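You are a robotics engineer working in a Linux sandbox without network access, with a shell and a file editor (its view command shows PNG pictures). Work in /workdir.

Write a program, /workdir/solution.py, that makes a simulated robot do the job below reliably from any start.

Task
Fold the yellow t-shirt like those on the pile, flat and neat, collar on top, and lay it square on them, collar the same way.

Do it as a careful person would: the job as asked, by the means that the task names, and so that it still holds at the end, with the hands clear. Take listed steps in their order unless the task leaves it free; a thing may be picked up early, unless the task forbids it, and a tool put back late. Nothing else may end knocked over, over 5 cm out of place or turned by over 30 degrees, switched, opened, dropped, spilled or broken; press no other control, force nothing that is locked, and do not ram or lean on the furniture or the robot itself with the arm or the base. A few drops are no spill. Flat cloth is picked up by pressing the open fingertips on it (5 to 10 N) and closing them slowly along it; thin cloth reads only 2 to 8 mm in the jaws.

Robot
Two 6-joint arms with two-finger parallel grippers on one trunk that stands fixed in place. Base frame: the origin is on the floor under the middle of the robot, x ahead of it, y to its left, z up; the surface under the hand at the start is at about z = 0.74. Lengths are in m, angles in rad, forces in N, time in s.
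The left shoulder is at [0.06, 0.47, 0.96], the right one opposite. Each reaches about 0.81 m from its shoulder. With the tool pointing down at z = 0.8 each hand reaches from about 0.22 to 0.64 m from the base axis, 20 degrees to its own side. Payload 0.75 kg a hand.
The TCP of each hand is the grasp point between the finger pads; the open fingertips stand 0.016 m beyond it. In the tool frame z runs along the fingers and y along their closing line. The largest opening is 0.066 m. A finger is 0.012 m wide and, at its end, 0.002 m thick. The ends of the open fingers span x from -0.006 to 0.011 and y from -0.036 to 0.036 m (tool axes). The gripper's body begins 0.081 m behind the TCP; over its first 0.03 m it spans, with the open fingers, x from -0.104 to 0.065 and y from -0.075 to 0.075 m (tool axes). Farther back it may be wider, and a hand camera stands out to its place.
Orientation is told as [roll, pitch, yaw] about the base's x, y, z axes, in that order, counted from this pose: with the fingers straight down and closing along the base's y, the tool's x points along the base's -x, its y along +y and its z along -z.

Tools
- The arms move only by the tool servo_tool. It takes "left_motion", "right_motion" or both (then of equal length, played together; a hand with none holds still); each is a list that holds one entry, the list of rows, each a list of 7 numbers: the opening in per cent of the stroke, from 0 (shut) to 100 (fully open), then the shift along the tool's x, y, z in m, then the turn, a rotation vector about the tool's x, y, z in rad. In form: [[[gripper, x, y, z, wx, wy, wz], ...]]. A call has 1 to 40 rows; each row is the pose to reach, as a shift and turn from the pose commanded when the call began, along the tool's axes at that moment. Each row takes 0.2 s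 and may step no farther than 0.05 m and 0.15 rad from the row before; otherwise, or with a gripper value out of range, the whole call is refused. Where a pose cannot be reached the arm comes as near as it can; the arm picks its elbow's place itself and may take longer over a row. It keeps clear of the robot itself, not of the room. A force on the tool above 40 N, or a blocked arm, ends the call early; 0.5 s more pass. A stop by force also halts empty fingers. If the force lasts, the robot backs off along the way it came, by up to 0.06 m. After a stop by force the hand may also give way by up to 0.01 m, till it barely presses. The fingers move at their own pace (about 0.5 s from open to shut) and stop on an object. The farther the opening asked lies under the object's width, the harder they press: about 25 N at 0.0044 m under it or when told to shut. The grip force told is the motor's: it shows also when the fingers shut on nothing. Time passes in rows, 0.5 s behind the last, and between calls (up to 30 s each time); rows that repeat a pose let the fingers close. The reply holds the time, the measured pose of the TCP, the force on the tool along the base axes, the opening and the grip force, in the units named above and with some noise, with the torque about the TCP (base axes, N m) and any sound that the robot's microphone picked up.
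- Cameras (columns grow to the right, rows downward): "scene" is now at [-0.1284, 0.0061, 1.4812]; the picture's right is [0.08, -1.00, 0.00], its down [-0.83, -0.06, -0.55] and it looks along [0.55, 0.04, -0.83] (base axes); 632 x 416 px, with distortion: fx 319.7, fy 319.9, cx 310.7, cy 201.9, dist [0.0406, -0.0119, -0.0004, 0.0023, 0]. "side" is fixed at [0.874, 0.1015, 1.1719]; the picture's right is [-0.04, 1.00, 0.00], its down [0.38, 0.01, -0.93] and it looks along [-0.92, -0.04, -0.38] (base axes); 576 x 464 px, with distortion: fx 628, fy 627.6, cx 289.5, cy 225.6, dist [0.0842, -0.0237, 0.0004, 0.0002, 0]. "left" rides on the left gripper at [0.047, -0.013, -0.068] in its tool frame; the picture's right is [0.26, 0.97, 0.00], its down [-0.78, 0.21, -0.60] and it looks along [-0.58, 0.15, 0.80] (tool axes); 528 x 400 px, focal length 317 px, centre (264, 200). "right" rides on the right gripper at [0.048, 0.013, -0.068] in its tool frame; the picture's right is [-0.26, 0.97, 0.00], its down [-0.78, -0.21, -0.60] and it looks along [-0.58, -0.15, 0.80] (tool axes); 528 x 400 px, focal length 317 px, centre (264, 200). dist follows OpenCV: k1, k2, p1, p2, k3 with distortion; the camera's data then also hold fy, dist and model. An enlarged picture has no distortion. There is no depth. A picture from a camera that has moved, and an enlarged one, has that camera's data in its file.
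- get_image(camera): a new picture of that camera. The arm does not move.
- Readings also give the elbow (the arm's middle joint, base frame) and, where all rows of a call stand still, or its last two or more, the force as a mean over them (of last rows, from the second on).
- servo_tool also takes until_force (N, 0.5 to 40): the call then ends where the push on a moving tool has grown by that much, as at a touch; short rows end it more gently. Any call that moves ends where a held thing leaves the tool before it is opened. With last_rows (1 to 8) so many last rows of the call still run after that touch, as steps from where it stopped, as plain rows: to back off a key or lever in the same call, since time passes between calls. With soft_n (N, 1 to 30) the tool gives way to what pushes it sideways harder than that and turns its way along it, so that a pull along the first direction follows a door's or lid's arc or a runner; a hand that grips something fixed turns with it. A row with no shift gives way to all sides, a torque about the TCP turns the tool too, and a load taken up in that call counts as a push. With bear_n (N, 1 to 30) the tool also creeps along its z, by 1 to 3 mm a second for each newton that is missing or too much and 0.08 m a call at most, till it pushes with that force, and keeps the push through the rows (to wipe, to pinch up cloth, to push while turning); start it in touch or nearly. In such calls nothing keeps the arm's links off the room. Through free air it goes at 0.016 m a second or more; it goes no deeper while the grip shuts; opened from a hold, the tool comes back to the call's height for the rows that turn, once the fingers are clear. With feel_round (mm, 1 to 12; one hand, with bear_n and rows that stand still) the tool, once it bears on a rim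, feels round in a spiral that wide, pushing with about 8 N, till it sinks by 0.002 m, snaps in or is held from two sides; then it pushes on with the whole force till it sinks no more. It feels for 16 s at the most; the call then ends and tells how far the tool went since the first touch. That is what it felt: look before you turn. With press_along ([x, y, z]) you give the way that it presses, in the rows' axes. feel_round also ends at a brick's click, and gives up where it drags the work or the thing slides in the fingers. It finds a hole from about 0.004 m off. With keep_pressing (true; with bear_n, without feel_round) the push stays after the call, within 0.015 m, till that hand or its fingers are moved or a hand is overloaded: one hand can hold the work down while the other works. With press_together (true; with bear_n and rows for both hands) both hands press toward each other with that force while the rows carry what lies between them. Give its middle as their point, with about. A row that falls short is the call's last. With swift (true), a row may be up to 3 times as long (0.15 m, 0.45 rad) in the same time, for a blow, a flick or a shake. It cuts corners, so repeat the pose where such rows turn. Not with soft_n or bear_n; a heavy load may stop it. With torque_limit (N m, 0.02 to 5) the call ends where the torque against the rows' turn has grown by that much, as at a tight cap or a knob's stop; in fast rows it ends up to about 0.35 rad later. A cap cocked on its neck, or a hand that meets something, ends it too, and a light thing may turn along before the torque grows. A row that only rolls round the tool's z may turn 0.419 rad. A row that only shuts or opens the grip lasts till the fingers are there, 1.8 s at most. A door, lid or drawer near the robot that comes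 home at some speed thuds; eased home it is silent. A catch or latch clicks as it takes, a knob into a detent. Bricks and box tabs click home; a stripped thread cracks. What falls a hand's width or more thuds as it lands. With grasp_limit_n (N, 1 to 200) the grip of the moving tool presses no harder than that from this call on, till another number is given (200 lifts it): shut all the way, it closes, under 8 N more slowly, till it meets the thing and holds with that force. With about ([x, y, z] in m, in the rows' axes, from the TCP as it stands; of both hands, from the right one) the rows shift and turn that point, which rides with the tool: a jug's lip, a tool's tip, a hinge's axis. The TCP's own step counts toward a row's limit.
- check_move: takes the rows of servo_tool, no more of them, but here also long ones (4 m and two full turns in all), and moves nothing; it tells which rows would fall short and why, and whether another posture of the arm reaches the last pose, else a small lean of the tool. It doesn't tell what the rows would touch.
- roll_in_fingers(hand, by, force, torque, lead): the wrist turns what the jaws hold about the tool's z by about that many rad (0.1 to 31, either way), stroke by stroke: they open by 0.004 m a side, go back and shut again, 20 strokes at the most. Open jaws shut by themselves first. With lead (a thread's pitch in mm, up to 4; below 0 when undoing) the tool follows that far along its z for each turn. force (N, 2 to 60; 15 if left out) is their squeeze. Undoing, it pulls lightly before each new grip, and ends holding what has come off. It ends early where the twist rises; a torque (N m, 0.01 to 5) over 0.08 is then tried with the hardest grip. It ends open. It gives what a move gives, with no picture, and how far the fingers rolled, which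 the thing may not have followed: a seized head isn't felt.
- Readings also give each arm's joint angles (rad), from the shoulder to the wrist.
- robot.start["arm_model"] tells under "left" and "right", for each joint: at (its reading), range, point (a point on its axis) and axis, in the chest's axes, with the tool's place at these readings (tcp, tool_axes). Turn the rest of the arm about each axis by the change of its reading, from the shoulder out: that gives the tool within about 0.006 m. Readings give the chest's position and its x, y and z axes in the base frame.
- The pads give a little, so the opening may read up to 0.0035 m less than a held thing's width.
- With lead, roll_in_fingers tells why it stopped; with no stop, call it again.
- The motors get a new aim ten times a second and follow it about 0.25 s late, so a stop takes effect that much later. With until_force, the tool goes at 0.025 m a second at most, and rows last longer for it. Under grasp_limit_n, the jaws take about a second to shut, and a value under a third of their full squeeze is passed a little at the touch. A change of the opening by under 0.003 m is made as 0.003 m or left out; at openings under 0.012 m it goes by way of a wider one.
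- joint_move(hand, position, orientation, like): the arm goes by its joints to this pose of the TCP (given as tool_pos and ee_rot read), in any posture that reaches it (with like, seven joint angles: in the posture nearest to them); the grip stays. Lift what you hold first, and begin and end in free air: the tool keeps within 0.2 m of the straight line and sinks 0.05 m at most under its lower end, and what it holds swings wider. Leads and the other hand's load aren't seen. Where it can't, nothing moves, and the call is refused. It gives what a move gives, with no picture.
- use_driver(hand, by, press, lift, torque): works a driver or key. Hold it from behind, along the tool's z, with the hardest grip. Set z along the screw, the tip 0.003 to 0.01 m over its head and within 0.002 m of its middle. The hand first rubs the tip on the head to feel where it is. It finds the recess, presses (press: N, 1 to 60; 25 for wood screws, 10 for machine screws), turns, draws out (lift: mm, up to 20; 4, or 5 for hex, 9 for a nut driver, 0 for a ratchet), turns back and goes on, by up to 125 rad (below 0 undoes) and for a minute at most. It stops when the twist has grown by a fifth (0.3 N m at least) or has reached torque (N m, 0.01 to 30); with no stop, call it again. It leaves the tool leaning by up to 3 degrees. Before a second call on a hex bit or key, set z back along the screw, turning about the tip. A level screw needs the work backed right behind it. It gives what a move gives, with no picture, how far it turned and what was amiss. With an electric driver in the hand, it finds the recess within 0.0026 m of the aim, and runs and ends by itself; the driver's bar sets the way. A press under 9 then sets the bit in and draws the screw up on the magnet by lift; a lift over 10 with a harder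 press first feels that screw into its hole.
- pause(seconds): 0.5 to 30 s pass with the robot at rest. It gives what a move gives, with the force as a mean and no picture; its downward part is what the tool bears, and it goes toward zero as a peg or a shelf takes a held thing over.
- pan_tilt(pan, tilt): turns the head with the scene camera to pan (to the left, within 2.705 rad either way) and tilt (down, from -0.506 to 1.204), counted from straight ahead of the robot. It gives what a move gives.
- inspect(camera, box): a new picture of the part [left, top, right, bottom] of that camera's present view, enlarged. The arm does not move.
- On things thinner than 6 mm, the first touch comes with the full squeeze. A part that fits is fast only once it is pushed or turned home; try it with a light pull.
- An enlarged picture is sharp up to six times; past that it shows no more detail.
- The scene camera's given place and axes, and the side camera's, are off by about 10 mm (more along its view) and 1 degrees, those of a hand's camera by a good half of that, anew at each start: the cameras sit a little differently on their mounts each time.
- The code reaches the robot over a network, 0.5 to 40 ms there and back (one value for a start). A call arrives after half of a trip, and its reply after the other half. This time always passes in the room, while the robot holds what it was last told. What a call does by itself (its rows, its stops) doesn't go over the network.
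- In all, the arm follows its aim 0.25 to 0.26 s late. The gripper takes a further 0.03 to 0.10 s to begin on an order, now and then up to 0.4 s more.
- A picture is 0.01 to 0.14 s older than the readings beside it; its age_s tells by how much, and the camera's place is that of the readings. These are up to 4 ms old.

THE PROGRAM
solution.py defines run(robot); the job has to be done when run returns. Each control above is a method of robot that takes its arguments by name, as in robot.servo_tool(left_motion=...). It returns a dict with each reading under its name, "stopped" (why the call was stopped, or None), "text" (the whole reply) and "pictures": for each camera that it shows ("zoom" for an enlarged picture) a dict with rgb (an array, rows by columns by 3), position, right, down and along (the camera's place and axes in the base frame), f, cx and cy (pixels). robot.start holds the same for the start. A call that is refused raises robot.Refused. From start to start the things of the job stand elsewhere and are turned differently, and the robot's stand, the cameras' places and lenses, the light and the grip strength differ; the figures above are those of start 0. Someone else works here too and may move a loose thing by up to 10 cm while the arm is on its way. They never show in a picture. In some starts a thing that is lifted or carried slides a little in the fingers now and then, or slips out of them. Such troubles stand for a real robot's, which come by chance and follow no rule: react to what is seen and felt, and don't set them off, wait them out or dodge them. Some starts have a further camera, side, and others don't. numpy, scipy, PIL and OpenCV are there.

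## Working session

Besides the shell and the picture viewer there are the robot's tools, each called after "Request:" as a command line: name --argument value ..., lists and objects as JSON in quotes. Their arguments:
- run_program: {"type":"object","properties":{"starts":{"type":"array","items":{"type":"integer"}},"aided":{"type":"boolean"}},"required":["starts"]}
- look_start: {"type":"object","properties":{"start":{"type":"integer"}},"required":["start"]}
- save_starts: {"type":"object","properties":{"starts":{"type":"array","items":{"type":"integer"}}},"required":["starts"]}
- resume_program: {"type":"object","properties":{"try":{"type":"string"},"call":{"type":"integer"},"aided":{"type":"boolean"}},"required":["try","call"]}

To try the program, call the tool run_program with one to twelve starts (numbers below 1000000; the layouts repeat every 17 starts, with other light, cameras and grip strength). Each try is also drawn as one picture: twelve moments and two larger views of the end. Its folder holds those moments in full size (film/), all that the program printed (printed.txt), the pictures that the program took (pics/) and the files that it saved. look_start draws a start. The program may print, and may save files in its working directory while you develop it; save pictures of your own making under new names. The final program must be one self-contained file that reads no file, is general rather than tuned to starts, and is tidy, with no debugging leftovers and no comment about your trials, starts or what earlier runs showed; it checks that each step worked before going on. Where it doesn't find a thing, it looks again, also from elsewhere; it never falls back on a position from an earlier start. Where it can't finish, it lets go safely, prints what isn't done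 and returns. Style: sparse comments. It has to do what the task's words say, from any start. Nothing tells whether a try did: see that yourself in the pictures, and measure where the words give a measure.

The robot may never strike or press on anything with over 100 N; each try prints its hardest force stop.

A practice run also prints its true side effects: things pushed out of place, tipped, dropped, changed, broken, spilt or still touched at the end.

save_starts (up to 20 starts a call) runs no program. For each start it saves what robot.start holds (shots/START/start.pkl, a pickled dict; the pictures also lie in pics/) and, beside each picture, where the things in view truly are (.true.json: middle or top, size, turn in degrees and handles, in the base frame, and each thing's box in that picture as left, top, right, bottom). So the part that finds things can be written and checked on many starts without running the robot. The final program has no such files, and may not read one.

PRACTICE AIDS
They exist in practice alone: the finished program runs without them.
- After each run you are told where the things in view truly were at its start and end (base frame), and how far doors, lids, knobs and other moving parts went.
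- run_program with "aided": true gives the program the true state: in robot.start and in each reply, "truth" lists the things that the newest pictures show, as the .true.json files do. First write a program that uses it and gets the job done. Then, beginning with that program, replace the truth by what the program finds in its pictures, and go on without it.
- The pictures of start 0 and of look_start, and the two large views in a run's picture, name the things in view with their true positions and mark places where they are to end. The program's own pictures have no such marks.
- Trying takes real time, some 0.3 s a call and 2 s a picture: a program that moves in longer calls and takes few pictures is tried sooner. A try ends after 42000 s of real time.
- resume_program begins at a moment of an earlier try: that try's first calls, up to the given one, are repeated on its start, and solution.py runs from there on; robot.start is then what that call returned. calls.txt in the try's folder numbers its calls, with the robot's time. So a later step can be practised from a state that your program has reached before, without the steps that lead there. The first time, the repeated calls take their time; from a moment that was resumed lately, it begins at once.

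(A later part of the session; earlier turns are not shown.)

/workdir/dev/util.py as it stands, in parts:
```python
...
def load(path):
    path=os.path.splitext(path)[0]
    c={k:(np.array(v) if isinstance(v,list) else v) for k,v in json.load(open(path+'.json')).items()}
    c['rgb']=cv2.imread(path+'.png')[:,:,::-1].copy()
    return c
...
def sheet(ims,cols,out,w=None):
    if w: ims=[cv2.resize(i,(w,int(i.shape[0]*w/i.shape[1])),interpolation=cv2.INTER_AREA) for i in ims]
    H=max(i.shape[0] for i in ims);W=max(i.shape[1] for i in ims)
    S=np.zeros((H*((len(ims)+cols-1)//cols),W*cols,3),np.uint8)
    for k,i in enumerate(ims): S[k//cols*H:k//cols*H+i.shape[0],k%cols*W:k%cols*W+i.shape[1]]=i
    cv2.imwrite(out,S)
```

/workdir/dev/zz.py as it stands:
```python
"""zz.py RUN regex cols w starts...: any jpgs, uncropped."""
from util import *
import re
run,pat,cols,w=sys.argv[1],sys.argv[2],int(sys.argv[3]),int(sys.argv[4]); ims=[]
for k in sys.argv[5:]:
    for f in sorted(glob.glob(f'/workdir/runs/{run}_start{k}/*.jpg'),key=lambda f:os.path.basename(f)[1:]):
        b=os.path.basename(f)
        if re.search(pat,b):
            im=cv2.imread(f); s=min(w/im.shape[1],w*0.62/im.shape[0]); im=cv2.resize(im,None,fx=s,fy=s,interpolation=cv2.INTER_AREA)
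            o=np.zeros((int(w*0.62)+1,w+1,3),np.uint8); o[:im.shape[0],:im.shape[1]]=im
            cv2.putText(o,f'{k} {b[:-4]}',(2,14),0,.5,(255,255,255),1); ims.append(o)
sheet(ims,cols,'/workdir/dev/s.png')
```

View /workdir/dev/s.png

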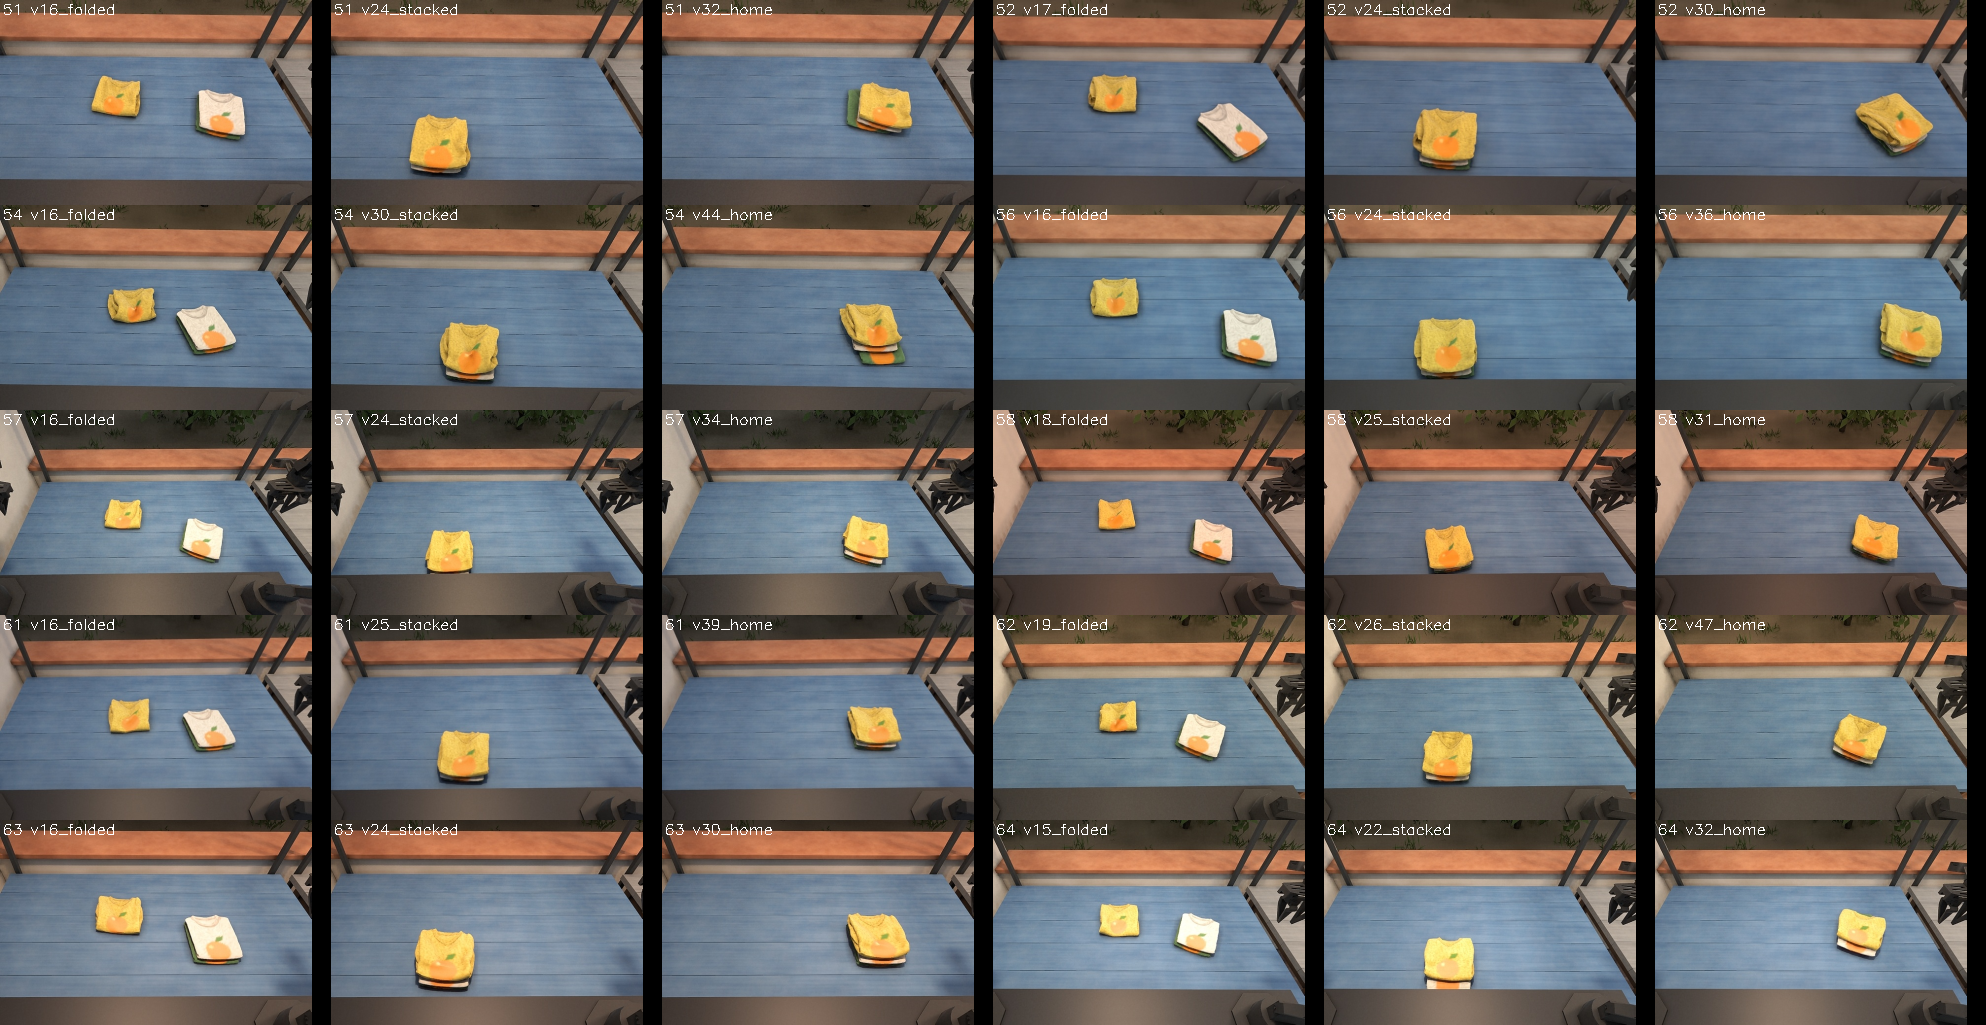

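```bash
cd /workdir/dev; for k in 51 62; do echo "== $k"; awk '/^pile at/{p=1} p' ../runs/020_start$k/log.txt | grep -E -A1 "^pushing|PUSH STOP|   push |tips z|truth" | grep -vE '^--|^v[0-9]|^pushing|bundle' | sed -E 's/truth.*top [0-9.]+/T/; s/ w 0.*//; s/cost.*//; s/stopped in (row [0-9]+).*/\1/' | uniq | cut -c1-150; done
```

```text
== 51
   push right side 180.0 aside -0.006 slip 0.01 to (0.331-0.361j) -9.0 
     r [0.6465, -0.4181, 0.7641] err [-1  4  1] rerr 0.02 F [1.9, 0.5, 1.7]
   tips z 0.7483
     r [0.563, -0.3975, 0.7682] err [ 0  1 -1] rerr 0.01 F [-11.2, -1.5, 3.1]
   tips z 0.7531
     r [0.4556, -0.3727, 0.7739] err [10 -3  7] rerr 0.03 F [12.1, -0.9, 10.7]
   tips z 0.7586
   pile size [0.221 0.186] 1678
   push right side 90.0 aside 0.006 slip -0.01 to (0.34-0.143j) -7.0 
     r [0.3205, -0.5046, 0.7626] err [2 6 0] rerr 0.02 F [1.5, -1.3, 3.0]
   tips z 0.7476
     r [0.316, -0.3902, 0.7641] err [ 0  4 -2] rerr 0.02 F [4.5, -0.5, -4.2]
   tips z 0.749
     r [0.3197, -0.2336, 0.7706] err [-2  0  2] rerr 0.01 F [-5.2, -4.9, 4.3]
   tips z 0.7555
   pile size [0.222 0.184] 1713
   push right side 90.0 aside 0.012 slip -0.02 to (0.347+0.05j) -9.0 
     r [0.3267, -0.2541, 0.7691] err [2 4 7] rerr 0.02 F [1.0, 0.1, 3.0]
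   tips z 0.754
     r [0.3183, -0.1644, 0.7668] err [-1 -3  3] rerr 0.01 F [-2.9, -3.3, 3.4]
   tips z 0.7517
     r [0.3211, -0.0411, 0.7656] err [ 1 -2  2] rerr 0.01 F [-3.1, -5.2, 1.3]
   tips z 0.7505
   pile size [0.221 0.184] 1736
     T []
   push left side -90.0 aside -0.033 slip 0.24 to (0.435-0.189j) 15.0 
     l [0.3118, 0.1822, 0.767] err [ 1 -2  5] rerr 0.01 F [0.3, 0.2, 2.4]
   tips z 0.7519
     l [0.3306, 0.0645, 0.766] err [4 4 2] rerr 0.01 F [-3.6, 5.9, 1.5]
   tips z 0.7508
     l [0.3834, -0.1024, 0.7628] err [5 4 0] rerr 0.01 F [-5.9, 10.5, 2.0]
   tips z 0.7483
     T [([0.401, -0.198], -77.0)]
   push right side -90.0 aside -0.022 slip 0.46 to (0.506-0.391j) -15.0 
     r [0.349, -0.0678, 0.7679] err [0 3 6] rerr 0.01 F [-0.9, -1.3, 1.7]
   tips z 0.7527
     r [0.412, -0.1574, 0.7626] err [-6  2 -5] rerr 0.01 F [-2.9, -2.6, -0.3]
   tips z 0.7475
     r [0.5054, -0.2833, 0.7739] err [-3  7  2] rerr 0.01 F [-8.1, -3.4, 5.2]
   tips z 0.7587
     T [([0.454, -0.383], -105.0), ([0.475, -0.35], -100.0)]
   push right side 0.0 aside 0.012 slip -0.01 to (0.511-0.395j) -15.0 
     r [0.3098, -0.3337, 0.7665] err [4 4 4] rerr 0.03 F [0.5, 0.5, 2.1]
   tips z 0.7514
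     r [0.3987, -0.3463, 0.7642] err [-3  5  0] rerr 0.01 F [-5.1, -1.7, 2.9]
   tips z 0.7491
     T [([0.523, -0.393], -108.0), ([0.534, -0.357], -104.0)]
== 62
   push right side 180.0 aside 0.001 slip -0.19 to (0.349-0.319j) -11.0 
     r [0.5998, -0.4564, 0.766] err [2 2 3] rerr 0.01 F [1.7, 0.2, 2.4]
   tips z 0.7502
     r [0.5371, -0.4116, 0.7657] err [ 2 -5 -3] rerr 0.02 F [12.4, -1.8, 1.9]
   tips z 0.7506
     r [0.4639, -0.3467, 0.7672] err [ 3 -4 -2] rerr 0.01 F [10.7, 0.3, 1.1]
   tips z 0.7521
   pile size [0.221 0.184] 1790
   push right side 90.0 aside -0.016 slip 0.12 to (0.332+0.003j) -0.0 
     r [0.3346, -0.4582, 0.7669] err [4 3 5] rerr 0.02 F [0.9, -0.8, 3.0]
   tips z 0.7519
     r [0.3474, -0.3154, 0.7701] err [1 0 5] rerr 0.02 F [-3.8, -4.5, 6.9]
   tips z 0.755
     r [0.3555, -0.0968, 0.7698] err [10 -3  8] rerr 0.03 F [-3.1, -5.2, 5.6]
   tips z 0.7547
   pile size [0.22  0.183] 1776
     T []
   push left side -90.0 aside -0.033 slip 0.23 to (0.403-0.171j) 11.0 
     l [0.3152, 0.1335, 0.7669] err [ 0 -3  5] rerr 0.01 F [-0.8, 0.2, 1.8]
   tips z 0.7518
PUSH STOP t=195.8 real=4882 row 3
     l [0.3161, 0.1276, 0.7649] err [0 0 0] rerr 0.00 F [1.9, -2.1, 0.1]
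     T []
   push left side -90.0 aside -0.033 slip 0.23 to (0.403-0.171j) 11.0 
     l [0.3153, 0.1341, 0.7687] err [ 1 -2  7] rerr 0.01 F [0.9, -0.5, 2.4]
   tips z 0.7536
     l [0.3339, 0.05, 0.7667] err [ 9 12  3] rerr 0.02 F [-6.0, 14.5, 11.3]
   tips z 0.7515
PUSH STOP t=204.3 real=4978 row 2
     l [0.3351, 0.045, 0.7665] err [0 0 0] rerr 0.00 F [2.8, -4.4, 3.2]
     T []
   push left side -90.0 aside -0.042 slip 0.33 to (0.39-0.18j) 6.0 
     l [0.3194, 0.0719, 0.7672] err [ 1 -2  5] rerr 0.02 F [0.4, -1.4, 1.8]
   tips z 0.7521
PUSH STOP t=211.2 real=5023 row 3
     l [0.3214, 0.0646, 0.7665] err [0 0 0] rerr 0.00 F [3.3, -3.6, 2.9]
     T []
   push left side -90.0 aside -0.042 slip 0.42 to (0.412-0.213j) 1.0 
     l [0.3153, 0.0709, 0.7684] err [ 0 -2  6] rerr 0.01 F [1.2, -1.4, 3.0]
   tips z 0.7533
PUSH STOP t=218.8 real=5065 row 6
     l [0.3283, 0.0251, 0.7668] err [0 0 0] rerr 0.00 F [5.2, -5.8, 2.5]
     T []
   push left side -90.0 aside -0.042 slip 0.51 to (0.417-0.224j) -0.0 
     l [0.3208, 0.0492, 0.77] err [ 1 -1  8] rerr 0.01 F [0.8, -1.5, 2.3]
   tips z 0.7549
PUSH STOP t=226.7 real=5117 row 6
     l [0.3354, -0.01, 0.7676] err [0 0 0] rerr 0.00 F [4.2, -5.0, 3.8]
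     T []
   push left side -90.0 aside -0.042 slip 0.52 to (0.4-0.227j) 1.0 
     l [0.3272, 0.0169, 0.7694] err [-1 -1  7] rerr 0.01 F [0.6, -0.6, 2.6]
   tips z 0.7543
     l [0.3393, -0.0481, 0.7685] err [6 8 5] rerr 0.01 F [-4.3, 11.0, 7.0]
   tips z 0.7533
PUSH STOP t=235.4 real=5183 row 4
     l [0.3526, -0.085, 0.769] err [0 0 0] rerr 0.00 F [7.2, -12.6, 0.2]
     T [([0.357, -0.191], -102.0)]
   push right side -90.0 aside -0.042 slip 0.49 to (0.424-0.457j) -18.0 
     r [0.3377, -0.049, 0.7697] err [0 6 8] rerr 0.01 F [0.8, 0.6, 2.7]
   tips z 0.7545
     r [0.3586, -0.1735, 0.7622] err [-3  3 -7] rerr 0.01 F [5.0, 5.8, -4.0]
   tips z 0.7471
     r [0.4084, -0.3455, 0.7672] err [-3  8 -5] rerr 0.02 F [5.1, 4.4, -3.1]
   tips z 0.7521
     T [([0.371, -0.449], -118.0), ([0.38, -0.448], -116.0)]
   push right side 90.0 aside 0.021 slip -0.22 to (0.433-0.363j) -24.0 
     r [0.2978, -0.5554, 0.7633] err [4 7 1] rerr 0.02 F [1.4, -0.9, 2.4]
   tips z 0.7483
     r [0.3269, -0.4914, 0.7633] err [-3  9 -3] rerr 0.02 F [-1.5, -1.1, -0.7]
   tips z 0.7483
     r [0.3712, -0.4392, 0.7702] err [-2  3  1] rerr 0.02 F [-5.0, -1.9, 6.2]
   tips z 0.7552
     T [([0.428, -0.353], -114.0), ([0.435, -0.357], -114.0)]
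   push right side -90.0 aside -0.025 slip 0.32 to (0.425-0.368j) -22.0 
     r [0.4501, -0.2157, 0.768] err [0 5 6] rerr 0.01 F [0.1, 0.5, 1.2]
   tips z 0.7528
     r [0.4318, -0.2645, 0.7615] err [-4  6 -7] rerr 0.02 F [7.7, 5.2, -4.0]
   tips z 0.7464
     T [([0.421, -0.374], -115.0), ([0.428, -0.378], -115.0)]
   push right side 90.0 aside 0.042 slip -0.32 to (0.429-0.361j) -23.0 
     r [0.3308, -0.4721, 0.7647] err [3 7 3] rerr 0.02 F [0.4, -0.1, 2.0]
   tips z 0.7497
     r [0.3487, -0.4262, 0.7649] err [-2  7  0] rerr 0.02 F [-3.5, -0.5, 2.8]
   tips z 0.7499
     T [([0.434, -0.351], -117.0), ([0.44, -0.354], -116.0)]
```

```bash
cd /workdir/dev; for k in 51 52 54 57 62 64; do echo "== $k"; grep -A2 "^down" ../runs/020_start$k/log.txt | grep -E "^     [lr] " | python3 -c "
import sys,re
o={'l':[],'r':[]}
for l in sys.stdin:
    m=re.match(r'\s+(\w) (\[.*?\]) err (\[.*?\]) rerr \S+ F (\[.*?\])',l); p=eval(m[2]); F=eval(m[4])
    if F[2]>6: o[m[1]].append('(%.2f,%.2f) %.0f/%.0fN'%(p[0],p[1],(p[2]-0.756)*1000,F[2]))
for h in o: print(h,' '.join(o[h][-11:]))
"; done; for k in 52 54 57 64; do echo "== $k"; awk '/^pile at/{p=1} p' ../runs/020_start$k/log.txt | grep -E -A1 "^pushing|PUSH STOP|   push |tips z|truth" | grep -vE '^--|^v[0-9]|^pushing|bundle|pile size|T \[\]' | sed -E 's/truth.*top [0-9.]+/T/; s/ w 0.*//; s/cost.*//; s/stopped in (row [0-9]+).*/\1/; s/rerr [0-9.]+//' | uniq | awk '/tips z/{printf " z=%s",$3; next}{printf "\n%s",$0}' | grep -E -B2 -A1 "STOP|\), \(" | cut -c1-150; done
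```

```text
== 51
l (0.29,0.21) 4/14N (0.34,0.26) 3/10N (0.54,0.14) 2/14N (0.40,0.23) 2/6N (0.41,0.23) 2/14N (0.30,0.11) 9/21N (0.52,0.12) 12/9N
r (0.36,0.04) 3/13N (0.54,-0.09) 7/13N (0.52,-0.14) 2/13N (0.39,-0.16) 6/12N (0.29,-0.06) 11/20N (0.50,-0.05) 17/14N
== 52
l (0.26,0.14) 1/9N (0.36,0.27) 2/11N (0.55,0.14) 0/12N (0.40,0.18) 2/9N (0.62,0.13) 5/8N (0.30,0.10) 5/8N (0.30,0.10) 5/10N (0.52,0.08) 10/10N
r (0.34,0.05) 3/13N (0.53,-0.09) -1/7N (0.54,-0.15) 0/8N (0.39,-0.16) 3/8N (0.30,-0.07) 7/16N (0.50,-0.08) 9/15N
== 54
l (0.35,0.27) 3/18N (0.57,0.14) 4/13N (0.40,0.17) 4/14N (0.30,0.08) 9/12N (0.30,0.08) 9/26N (0.52,0.06) 11/17N (0.52,0.06) 11/6N (0.52,0.05) 12/9N (0.52,0.05) 12/11N (0.52,0.05) 12/9N (0.52,0.05) 11/17N
r (0.37,0.03) 1/11N (0.54,-0.07) 10/13N (0.54,-0.14) -2/9N (0.39,-0.17) 2/8N (0.30,-0.08) 4/11N (0.30,-0.08) 4/6N (0.53,-0.12) 5/7N (0.53,-0.11) 7/17N (0.53,-0.11) 7/6N
== 57
l (0.34,0.10) 5/12N (0.27,0.24) 3/10N (0.27,0.24) 3/12N (0.51,0.18) 3/14N (0.40,0.18) 4/13N (0.30,0.12) 12/10N (0.30,0.12) 12/8N (0.49,0.11) 13/20N
r (0.36,0.04) 4/13N (0.55,-0.06) 2/13N (0.52,-0.10) 3/13N (0.37,-0.16) 4/10N (0.28,-0.05) 10/23N (0.47,-0.07) 12/22N
== 62
l (0.41,0.13) 5/14N (0.33,0.26) 4/18N (0.55,0.14) 4/14N (0.41,0.17) 6/14N (0.61,0.08) 3/12N (0.61,0.08) 3/9N (0.59,0.09) 5/11N (0.30,0.09) 14/20N (0.30,0.09) 14/6N (0.51,0.08) 15/12N
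r (0.39,0.02) 0/11N (0.54,-0.09) 5/12N (0.51,-0.15) 0/12N (0.39,-0.17) 3/7N (0.39,-0.17) 2/13N (0.29,-0.08) 6/12N (0.51,-0.08) 12/18N
== 64
l (0.37,0.22) 3/14N (0.52,0.20) 1/10N (0.39,0.23) 2/8N (0.29,0.10) 6/19N (0.51,0.09) 9/18N
r (0.43,0.04) 1/13N (0.54,-0.09) -1/8N (0.37,-0.19) 1/7N (0.37,-0.19) 1/13N (0.29,-0.07) 6/12N (0.49,-0.08) 12/8N
== 52
     r [0.4578, -0.5737, 0.7604] err [ 1  5 -2]  F [-2.5, 0.5, 2.2] z=0.7454
     r [0.3826, -0.4446, 0.7632] err [ 0  4 -5]  F [4.8, -1.1, -4.4] z=0.7482
PUSH STOP t=144.2 real=3724 row 9
     l [0.2961, 0.4172, 1.0791] err [ 6 -3 -1]  F [-1.1, 1.2, -0.8]
--
     l [0.353, 0.0268, 0.7608] err [11  2 -3]  F [-4.0, 7.3, 2.1] z=0.7456
     l [0.358, -0.1035, 0.763] err [14  4 -6]  F [-6.7, 12.5, 2.1] z=0.7478
     T [([0.379, -0.199], -83.0), ([0.38, -0.194], -84.0)]
   push right side -90.0 aside 0.003 slip -0.19 to (0.414-0.444j) 31.0 
--
     r [0.3498, -0.1935, 0.7612] err [-5 -3 -7]  F [3.9, 5.6, -3.8] z=0.7461
     r [0.3666, -0.3564, 0.7695] err [-1  3 -3]  F [4.3, 4.0, -3.3] z=0.7544
     T [([0.428, -0.448], -63.0), ([0.427, -0.451], -65.0)]
== 54
     r [0.3202, -0.159, 0.7677] err [6 5 6]  F [1.2, 1.9, 2.7] z=0.7526
     r [0.3489, -0.0746, 0.766] err [ 0 -4  3]  F [-5.3, -6.0, 2.6] z=0.7509
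PARK STOP t=155.2 real=3367  
   push left side -90.0 aside -0.04 slip 0.13 to (0.349-0.039j) 0.0 
--
     l [0.3167, 0.0895, 0.768] err [0 0 6]  F [1.2, -0.6, 2.2] z=0.7529
     l [0.3257, -0.0163, 0.7641] err [3 4 0]  F [-4.5, 6.6, 1.6] z=0.7489
PUSH STOP t=216.0 real=4590 row 7
     l [0.354, -0.1233, 0.7602] err [0 0 0]  F [3.3, -4.7, -0.4]
     T [([0.373, -0.234], -89.0), ([0.381, -0.227], -86.0)]
   push right side 90.0 aside 0.013 slip -0.31 to (0.385-0.171j) 8.0 
--
     r [0.3546, -0.1451, 0.7726] err [ 1 -4  4]  F [4.8, 8.3, -3.9] z=0.7576
     r [0.4145, -0.2508, 0.7683] err [ 5 -3  6]  F [5.8, 6.0, -4.4] z=0.7533
     T [([0.421, -0.361], -94.0), ([0.421, -0.357], -88.0)]
   push right side 90.0 aside 0.003 slip -0.2 to (0.43-0.258j) 12.0 
--
     r [0.4324, -0.4286, 0.779] err [ 0 -4 13]  F [-2.4, -0.9, -0.9] z=0.7639
     r [0.4501, -0.3573, 0.7774] err [ 3 -5 15]  F [-5.8, -0.2, 1.8] z=0.7622
     T [([0.422, -0.343], -86.0), ([0.426, -0.263], -85.0)]
   push right side -90.0 aside -0.042 slip 0.42 to (0.471-0.331j) 13.0 
     r [0.3705, -0.1433, 0.7785] err [ 6 -4 16]  F [1.0, 1.2, 1.5] z=0.7634
     r [0.4124, -0.2495, 0.7763] err [ 3 -2  8]  F [5.3, 6.3, -2.4] z=0.7613
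     T [([0.457, -0.355], -91.0), ([0.425, -0.351], -87.0)]
   push right side 90.0 aside 0.016 slip -0.5 to (0.468-0.327j) 9.0 
     r [0.4577, -0.4959, 0.7815] err [ 8 -5 19]  F [1.3, -1.1, 2.8] z=0.7663
     r [0.4715, -0.4289, 0.7818] err [ 3 -5 15]  F [-7.6, -0.2, 1.5] z=0.7667
     T [([0.426, -0.347], -86.0), ([0.461, -0.328], -89.0)]
== 57
     r [0.3019, -0.4585, 0.7637] err [4 2 2]  F [0.7, -0.9, 2.2] z=0.7486
     r [0.2922, -0.3613, 0.7648] err [-3  3 -1]  F [-1.1, -2.7, -0.6] z=0.7497
PUSH STOP t=137.7 real=3470 row 6
     l [0.29, 0.4206, 1.0743] err [ 0  1 -6]  F [-2.0, 0.9, -1.2]
--
   push left side -90.0 aside -0.027 slip 0.23 to (0.381-0.2j) 8.0 
     l [0.2848, 0.1631, 0.7636] err [ 4 -4  1]  F [0.4, -1.4, 3.1] z=0.7485
PUSH STOP t=172.2 real=4221 row 3
     l [0.2832, 0.1606, 0.7615] err [0 0 0]  F [1.2, 1.9, 8.6]
--
     l [0.3014, 0.0572, 0.7658] err [3 6 2]  F [-4.1, 7.0, 1.7] z=0.7507
     l [0.3492, -0.1025, 0.7645] err [7 5 1]  F [-7.1, 13.0, 1.2] z=0.7494
PARK STOP t=185.4 real=4438  
     T [([0.355, -0.207], -84.0), ([0.359, -0.202], -85.0)]
   push right side -90.0 aside -0.001 slip 0.28 to (0.403-0.388j) -19.0 
--
     r [0.3769, -0.1721, 0.7578] err [-10  -4 -11]  F [6.2, 7.5, -5.4] z=0.7428
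     r [0.4222, -0.3012, 0.7642] err [-10  -3  -8]  F [6.9, 4.9, -3.7] z=0.7492
     T [([0.364, -0.394], -110.0), ([0.365, -0.395], -110.0)]
   push right side 90.0 aside 0.042 slip -0.5 to (0.387-0.382j) -20.0 
     r [0.2812, -0.502, 0.7675] err [-6  0  5]  F [0.0, -1.1, 2.3] z=0.7524
     r [0.3023, -0.4585, 0.768] err [-11  -1   3]  F [-4.9, -0.5, 2.6] z=0.7529
     T [([0.374, -0.375], -110.0), ([0.373, -0.378], -109.0)]
== 64
     r [0.4079, -0.1416, 0.7592] err [-3  2 -9]  F [6.6, 8.3, -3.1] z=0.7441
     r [0.4857, -0.2739, 0.7621] err [ -5   3 -10]  F [7.1, 4.4, -3.3] z=0.747
     T [([0.374, -0.351], -116.0), ([0.426, -0.369], -112.0)]
   push right side 90.0 aside 0.015 slip -0.21 to (0.436-0.331j) -25.0 
     r [0.3371, -0.4733, 0.7624] err [1 5 0]  F [-0.1, -1.4, 2.4] z=0.7474
     r [0.38, -0.41, 0.7655] err [-2  1  1]  F [-6.2, -1.7, 7.8] z=0.7505
     T [([0.414, -0.311], -119.0), ([0.46, -0.333], -116.0)]
   push right side 0.0 aside 0.007 slip -0.21 to (0.506-0.377j) -23.0 
     r [0.3215, -0.2409, 0.7717] err [ 3  6 10]  F [-5.3, -0.6, 17.1] z=0.7566
     r [0.3996, -0.3079, 0.7719] err [-3 16  7]  F [-6.8, 2.9, 13.5] z=0.7568
     T [([0.487, -0.37], -113.0), ([0.558, -0.39], -113.0)]
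```

```bash
cd /workdir/dev; ls ../runs/020_start52 | tr '\n' ' '; cat ../runs/020_start65/log.txt; grep -E "profile|flap from|tuck|set down" ../runs/020_start52/log.txt ../runs/020_start54/log.txt ../runs/020_start56/log.txt | sed 's/.*start//; s/.log.txt//' | cut -c1-130; python3 big.py 020 'fold_sides|fold_half|v1[0-9]_bundle' 8 245 52 54 56 61
```

```text
calls.txt film film.png log.txt pics printed.txt solution.py v01_spread.json v01_spread_raw.png v02_spread.json v02_spread_raw.png v03_spread.json v03_spread_raw.png v04_spread.json v04_spread_raw.png v05_spread.json v05_spread_raw.png v06_fold_sides.json v06_fold_sides_raw.png v07_fold_flap.json v07_fold_flap_raw.png v08_fold_sides.json v08_fold_sides_raw.png v09_fold_flap.json v09_fold_flap_raw.png v10_fold_sides.json v10_fold_sides_raw.png v11_fold_sides.json v11_fold_sides_raw.png v14_fold_half.json v14_fold_half_raw.png v16_bundle.json v16_bundle_raw.png v17_folded.jpg v20_bundle.json v20_bundle_raw.png v23_bundle.json v23_bundle_raw.png v24_stacked.jpg v25_bundle.json v25_bundle_raw.png v27_bundle.json v27_bundle_raw.png v29_bundle.json v29_bundle_raw.png v30_home.jpg w17_folded.jpg w24_stacked.jpg w30_home.jpg z12_nipped.jpg z13_raised.jpg z15_landed.jpg z18_pushed.jpg z19_pushed.jpg z21_corners.jpg z22_there.jpg z26_pushed.jpg z28_pushed.jpg calibration [1.2 1.1 0.6 0.4 0.4 0.6 1.8 1. ] [ 3. -4.  6.  5. -1. 13.  1.  1. -1. -0.]
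   pile size [1.318 0.608] 9639
   pile size [1.318 0.607] 9636
   pile size [1.312 0.598] 9733
   pile size [1.317 0.602] 9635
52:   set down left off [ 2. -0.] z 0.7657
52:   set down right off [-1.  2.] z 0.7685
52:   profile left [175, 194, 189, 186, 142, 124, 106, 93]
52:   profile right [147, 185, 187, 180, 129, 117, 105, 94]
52:   flap from -0.122 0.173 at [-0.11  -0.044] edge 0.105
52:   set down left off [-0.  2.] z 0.7703
52:   profile left [88, 85, 80, 75, 82, 118, 145, 144]
52:   profile right [149, 187, 187, 181, 129, 117, 105, 92]
52:   flap from -0.128 0.17 at [-0.114  0.043] edge 0.101
52:   set down right off [ 0. -0.] z 0.774
52:   profile left [92, 91, 85, 79, 84, 118, 145, 144]
52:   profile right [87, 89, 90, 91, 92, 94, 93, 90]
52:tuck left [-0.349 -0.146]
52:   set down left off [1. 1.] z 0.7668
52:   profile left [92, 91, 87, 83, 82, 97, 97, 96]
52:   profile right [87, 89, 90, 90, 90, 89, 87, 82]
52:   set down left off [ 4. -2.] z 0.8186
52:   set down right off [ 0. -0.] z 0.818
54:   set down left off [-1. -2.] z 0.7657
54:   set down right off [1. 2.] z 0.7642
54:   profile left [168, 188, 191, 191, 131, 118, 108, 98]
54:   profile right [155, 193, 193, 180, 144, 126, 109, 89]
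54:   flap from -0.128 0.18 at [-0.114 -0.037] edge 0.105
54:   set down left off [3. 1.] z 0.771
54:   profile left [86, 84, 80, 79, 79, 82, 80, 74]
54:   profile right [155, 191, 193, 180, 142, 126, 107, 89]
54:   flap from -0.126 0.17 at [-0.111  0.044] edge 0.098
54:   set down right off [ 1. -1.] z 0.7724
54:   profile left [86, 84, 82, 81, 81, 82, 80, 74]
54:   profile right [89, 87, 83, 82, 90, 95, 97, 95]
54:   set down left off [2. 1.] z 0.8203
54:   set down right off [ 4. -0.] z 0.832
56:   set down left off [-0. -1.] z 0.7635
56:   set down right off [-1.  3.] z 0.7656
56:   profile left [167, 182, 185, 184, 130, 122, 121, 110]
56:   profile right [156, 195, 197, 186, 147, 132, 110, 87]
56:   flap from -0.125 0.169 at [-0.109 -0.045] edge 0.106
56:   set down left off [2. 1.] z 0.7701
56:   profile left [88, 86, 82, 84, 88, 88, 87, 84]
56:   profile right [158, 197, 197, 188, 147, 132, 110, 87]
56:   flap from -0.124 0.183 at [-0.107  0.033] edge 0.101
56:   set down right off [ 2. -1.] z 0.7703
56:   profile left [88, 86, 82, 84, 88, 88, 87, 84]
56:   profile right [89, 86, 85, 84, 84, 87, 90, 87]
56:   set down left off [ 2. -1.] z 0.8218
56:   set down right off [1. 2.] z 0.8214
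```

View /workdir/dev/s.png

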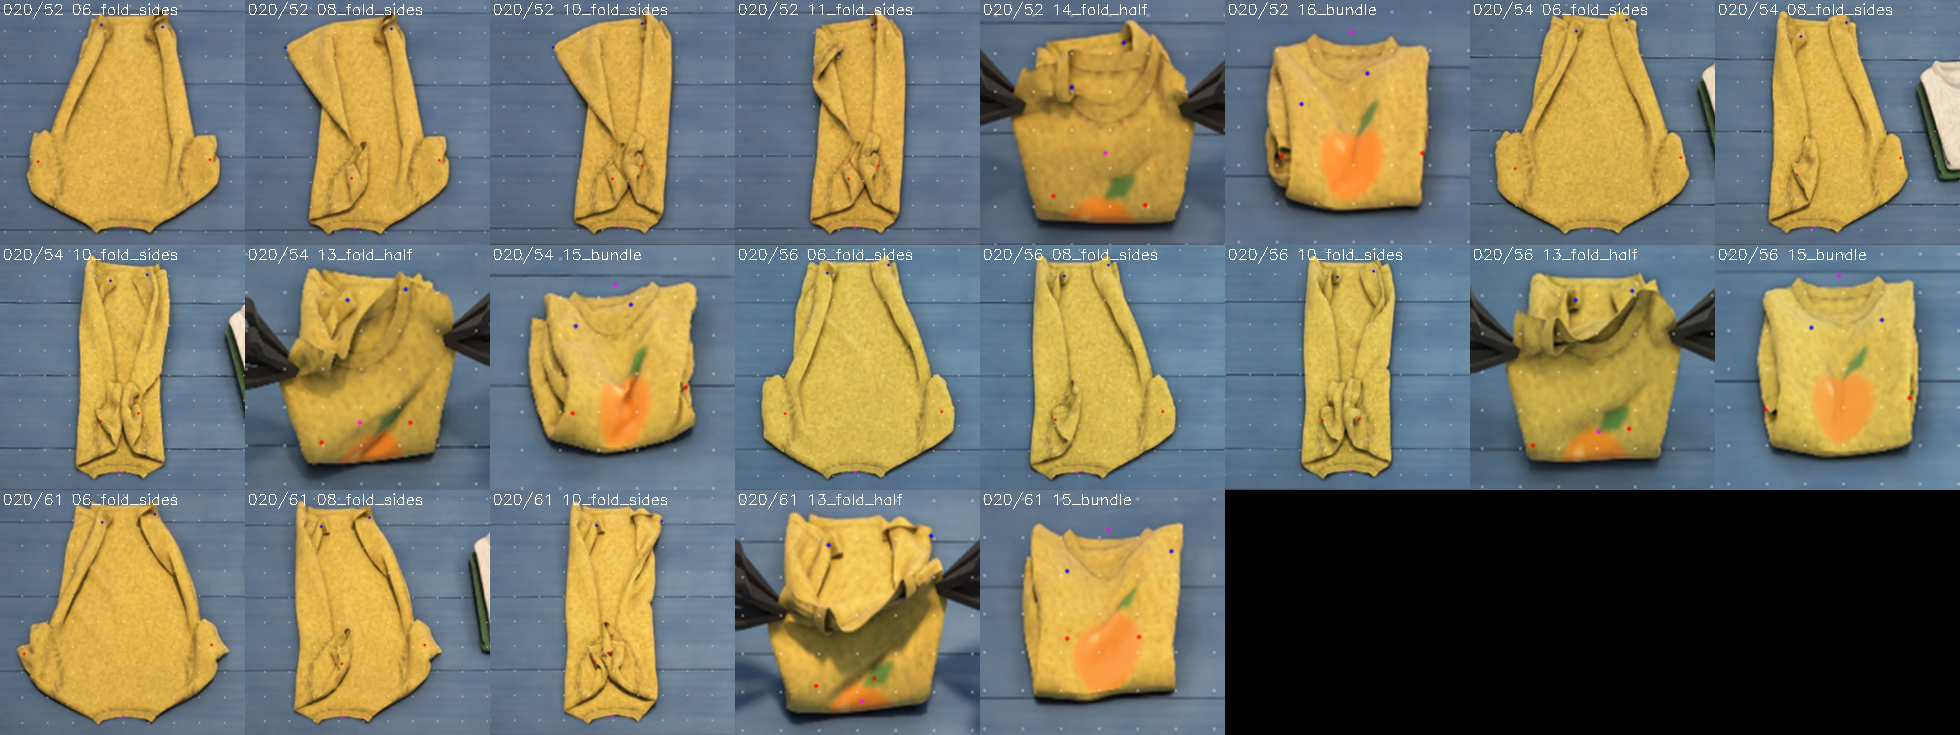

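```bash
cd /workdir/dev; python3 -c "
import json
for f in ['52/v16_bundle','52/v29_bundle','58/v17_bundle']:
    J=json.load(open('../runs/020_start'+f+'.json')); print(json.dumps(J['all']))
"; ls ../runs/020_start65/pics | tail -12; python3 - <<'EOF'
from util import *
fs=sorted(glob.glob('/workdir/runs/020_start65/pics/*scene.png'))
sheet([cv2.imread(fs[2]),cv2.imread(sorted(glob.glob('/workdir/runs/020_start64/pics/*scene.png'))[2])]+[cv2.imread(f) for f in sorted(glob.glob('/workdir/runs/020_start64/z*there.jpg')+glob.glob('/workdir/runs/020_start64/z*corners.jpg')+glob.glob('/workdir/runs/020_start64/w*stacked.jpg')+glob.glob('/workdir/runs/020_start64/v*stacked.jpg'))],3,'s.png',600)
EOF
```

```text
[{"name": "yellow t-shirt", "centre": [0.597, 0.006, 0.755], "corners": [[0.707, -0.094, 0.749], [0.712, 0.1, 0.747], [0.528, 0.107, 0.766], [0.504, -0.085, 0.748]], "top_z": 0.787, "own_corners": [[0.629, 0.068, 0.752], [0.67, -0.018, 0.75], [0.567, -0.091, 0.75], [0.562, 0.094, 0.776]], "lies_open": 0.31, "neck": [0.723, 0.002, 0.742]}, {"name": "folded white t-shirt", "centre": [0.41, -0.449, 0.771], "size": [0.189, 0.229, 0.021], "yaw": -60.0, "tilt": 0, "foot_top_z": [0.761, 0.782]}, {"name": "folded green t-shirt", "centre": [0.406, -0.451, 0.75], "size": [0.189, 0.229, 0.021], "yaw": -62.0, "tilt": 0, "foot_top_z": [0.738, 0.762]}]
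[{"name": "yellow t-shirt", "centre": [0.423, -0.454, 0.794], "corners": [[0.386, -0.578, 0.803], [0.566, -0.504, 0.79], [0.473, -0.315, 0.787], [0.308, -0.405, 0.808]], "top_z": 0.823, "own_corners": [[0.42, -0.366, 0.792], [0.498, -0.436, 0.79], [0.449, -0.553, 0.781], [0.355, -0.385, 0.816]], "lies_open": 0.32, "neck": [0.537, -0.403, 0.781]}, {"name": "folded white t-shirt", "centre": [0.428, -0.448, 0.771], "size": [0.189, 0.229, 0.021], "yaw": -63.0, "tilt": 0, "foot_top_z": [0.761, 0.782]}, {"name": "folded green t-shirt", "centre": [0.427, -0.451, 0.75], "size": [0.189, 0.229, 0.021], "yaw": -65.0, "tilt": 0, "foot_top_z": [0.738, 0.762]}]
[{"name": "yellow t-shirt", "centre": [0.566, 0.007, 0.756], "corners": [[0.479, -0.096, 0.762], [0.688, -0.063, 0.76], [0.664, 0.102, 0.772], [0.469, 0.096, 0.764]], "top_z": 0.781, "own_corners": [[0.647, 0.065, 0.754], [0.638, -0.035, 0.76], [0.55, -0.059, 0.762], [0.534, 0.059, 0.75]], "lies_open": 0.28, "neck": [0.68, 0.022, 0.742]}, {"name": "folded white t-shirt", "centre": [0.393, -0.471, 0.771], "size": [0.189, 0.229, 0.021], "yaw": -113.0, "tilt": 0, "foot_top_z": [0.761, 0.782]}, {"name": "folded green t-shirt", "centre": [0.392, -0.463, 0.75], "size": [0.189, 0.229, 0.021], "yaw": -115.0, "tilt": 0, "foot_top_z": [0.738, 0.762]}]
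025_scene.json
025_scene.png
026_scene.json
026_scene.png
028_scene.json
028_scene.png
029_scene.json
029_scene.png
031_scene.json
031_scene.png
032_scene.json
032_scene.png
```

View /workdir/dev/s.png

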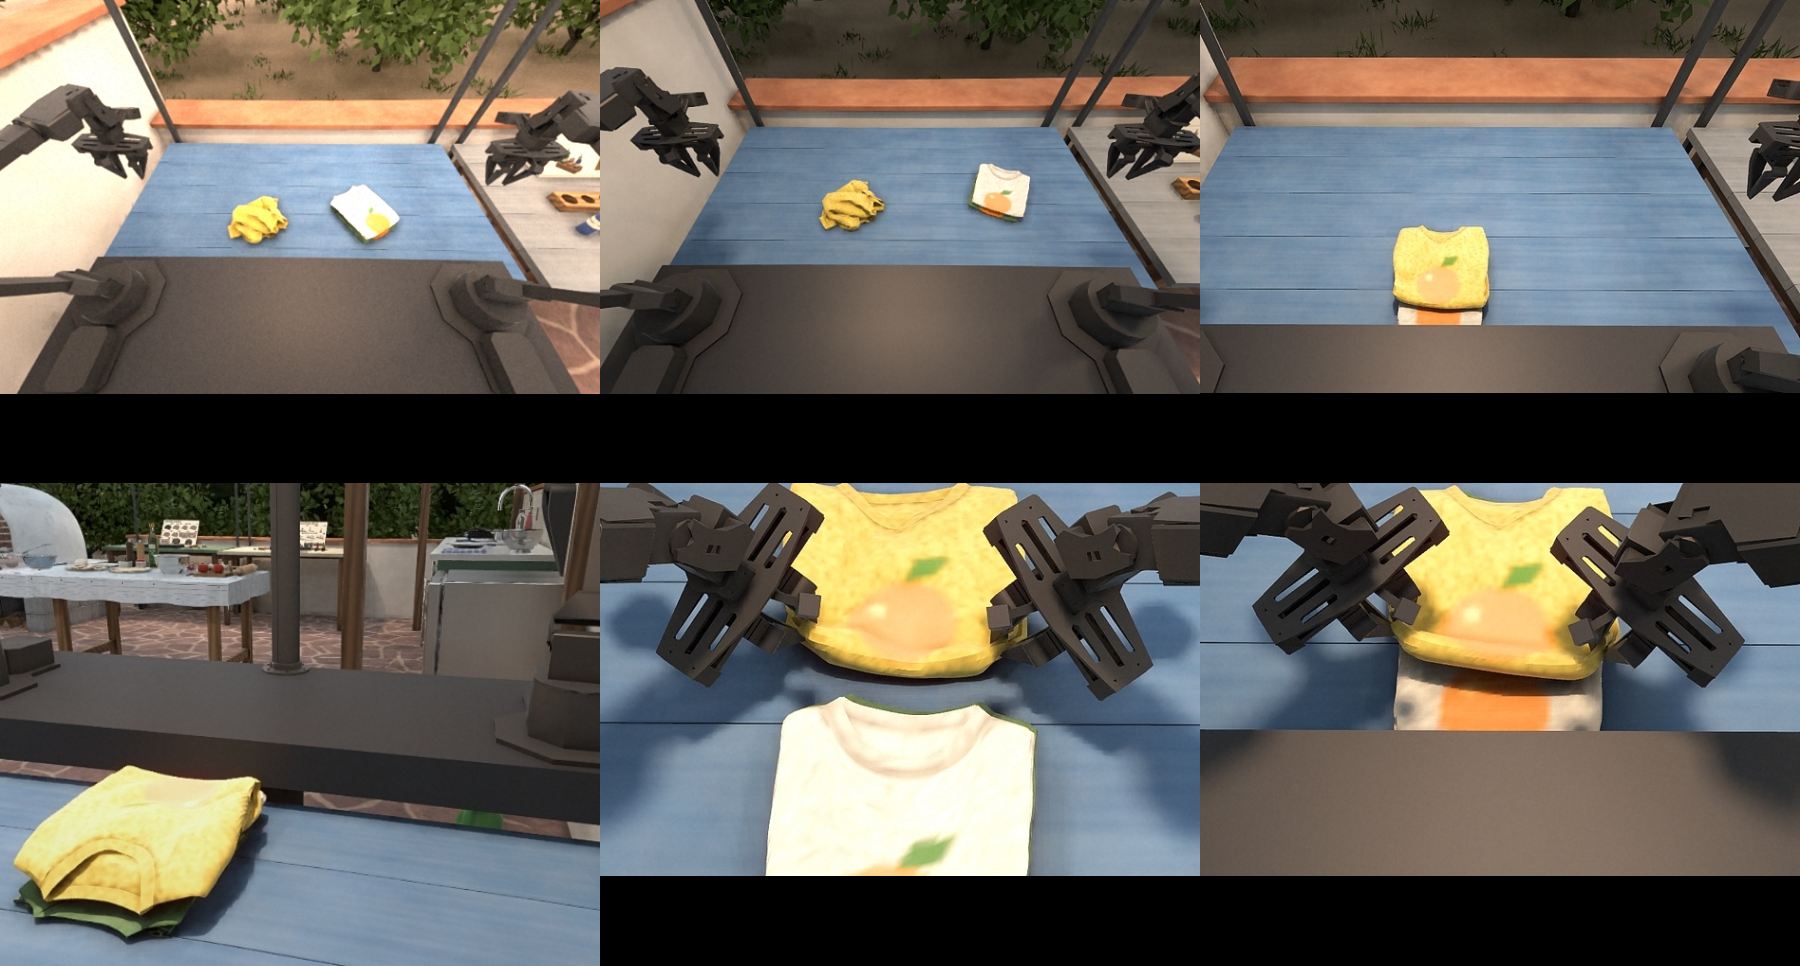

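```bash
cd /workdir/dev; python3 zz.py 020 'nipped|raised|landed' 6 325 51 52 54 56 57 58 61 62 63 64; for k in 51 52 54 56 57 58 61 62 63 64; do echo "== $k"; grep -A2 -E "^(nipped|landed)" ../runs/020_start$k/log.txt | grep -E "^     [lr]" | head -4 | sed -E 's/rerr.* w / w /' | paste - - ; done
```

```text
== 51
     l [0.2949, 0.0938, 0.7747] err [ 2  4 -8]  w 0.0034 32.9	     r [0.2897, -0.0438, 0.7752] err [ 0 -2 -8]  w 0.004 4.6
     l [0.6655, 0.0994, 0.7917] err [ 1 -1  4]  w 0.0032 33.0	     r [0.658, -0.0839, 0.7933] err [1 1 5]  w 0.0038 4.9
== 52
     l [0.2988, 0.0794, 0.777] err [ 3  4 -8]  w 0.0043 3.0	     r [0.2955, -0.0574, 0.7744] err [ 1 -1 -6]  w 0.0031 27.7
     l [0.6614, 0.0941, 0.7936] err [ 1 -5  5]  w 0.0043 3.7	     r [0.6535, -0.0868, 0.7928] err [-1  5  4]  w 0.0029 27.9
== 54
     l [0.2994, 0.0665, 0.7765] err [ 1  4 -8]  w 0.0035 26.8	     r [0.2972, -0.0709, 0.7694] err [ 0 -2 -8]  w 0.0035 16.5
     l [0.6525, 0.0785, 0.7953] err [-1 -5  7]  w 0.0032 27.4	     r [0.6488, -0.0984, 0.7912] err [-5  8  5]  w 0.0029 27.0
== 56
     l [0.2955, 0.079, 0.7714] err [ 1  3 -8]  w 0.0033 20.6	     r [0.2926, -0.0632, 0.766] err [ -1  -4 -10]  w 0.0042 3.4
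     l [0.6551, 0.0916, 0.7921] err [-2 -4  4]  w 0.0033 20.8	     r [0.6503, -0.088, 0.7897] err [-2  5  4]  w 0.0029 33.1
== 57
     l [0.2905, 0.1027, 0.7786] err [ 0  2 -6]  w 0.0034 33.0	     r [0.2795, -0.0373, 0.7732] err [  0  -3 -10]  w 0.0036 33.7
     l [0.6532, 0.0984, 0.7938] err [ 2 -4  8]  w 0.0034 33.4	     r [0.6444, -0.088, 0.7864] err [3 2 3]  w 0.0034 32.8
== 58
     l [0.27, 0.1068, 0.7715] err [ 1  2 -5]  w 0.0044 5.8	     r [0.2759, -0.0423, 0.7733] err [  0  -3 -10]  w 0.0034 25.7
     l [0.6226, 0.101, 0.7811] err [-3 -4  1]  w 0.0044 5.4	     r [0.6311, -0.0885, 0.7867] err [0 3 4]  w 0.0034 26.3
== 61
     l [0.2961, 0.0813, 0.7739] err [ 0  3 -9]  w 0.0034 32.8	     r [0.2978, -0.0705, 0.7716] err [ 1 -2 -6]  w 0.0032 32.9
     l [0.6608, 0.0971, 0.7905] err [1 1 2]  w 0.0034 32.8	     r [0.6591, -0.0983, 0.7935] err [0 3 5]  w 0.0029 33.0
== 62
     l [0.3009, 0.076, 0.7787] err [  0   4 -10]  w 0.0046 4.7	     r [0.2912, -0.0608, 0.7725] err [ 1 -2 -7]  w 0.0034 32.8
     l [0.654, 0.0901, 0.79] err [ 1 -1  2]  w 0.0043 3.9	     r [0.6444, -0.092, 0.7888] err [2 2 6]  w 0.0034 32.9
== 63
     l [0.2957, 0.0885, 0.7744] err [ 0  3 -7]  w 0.004 6.1	     r [0.2951, -0.0614, 0.7759] err [ 0 -3 -9]  w 0.0059 3.0
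     l [0.6549, 0.0943, 0.7867] err [-1 -3 -2]  w 0.0038 5.9	     r [0.6542, -0.0971, 0.7872] err [1 2 1]  w 0.0034 23.0
== 64
     l [0.2906, 0.0896, 0.7719] err [  1   5 -11]  w 0.0032 32.9	     r [0.2875, -0.0529, 0.7715] err [ 1 -2 -8]  w 0.0032 32.9
     l [0.6553, 0.0947, 0.7926] err [ 0 -1  4]  w 0.0032 33.3	     r [0.651, -0.0889, 0.791] err [-1  5  5]  w 0.0032 33.2
```

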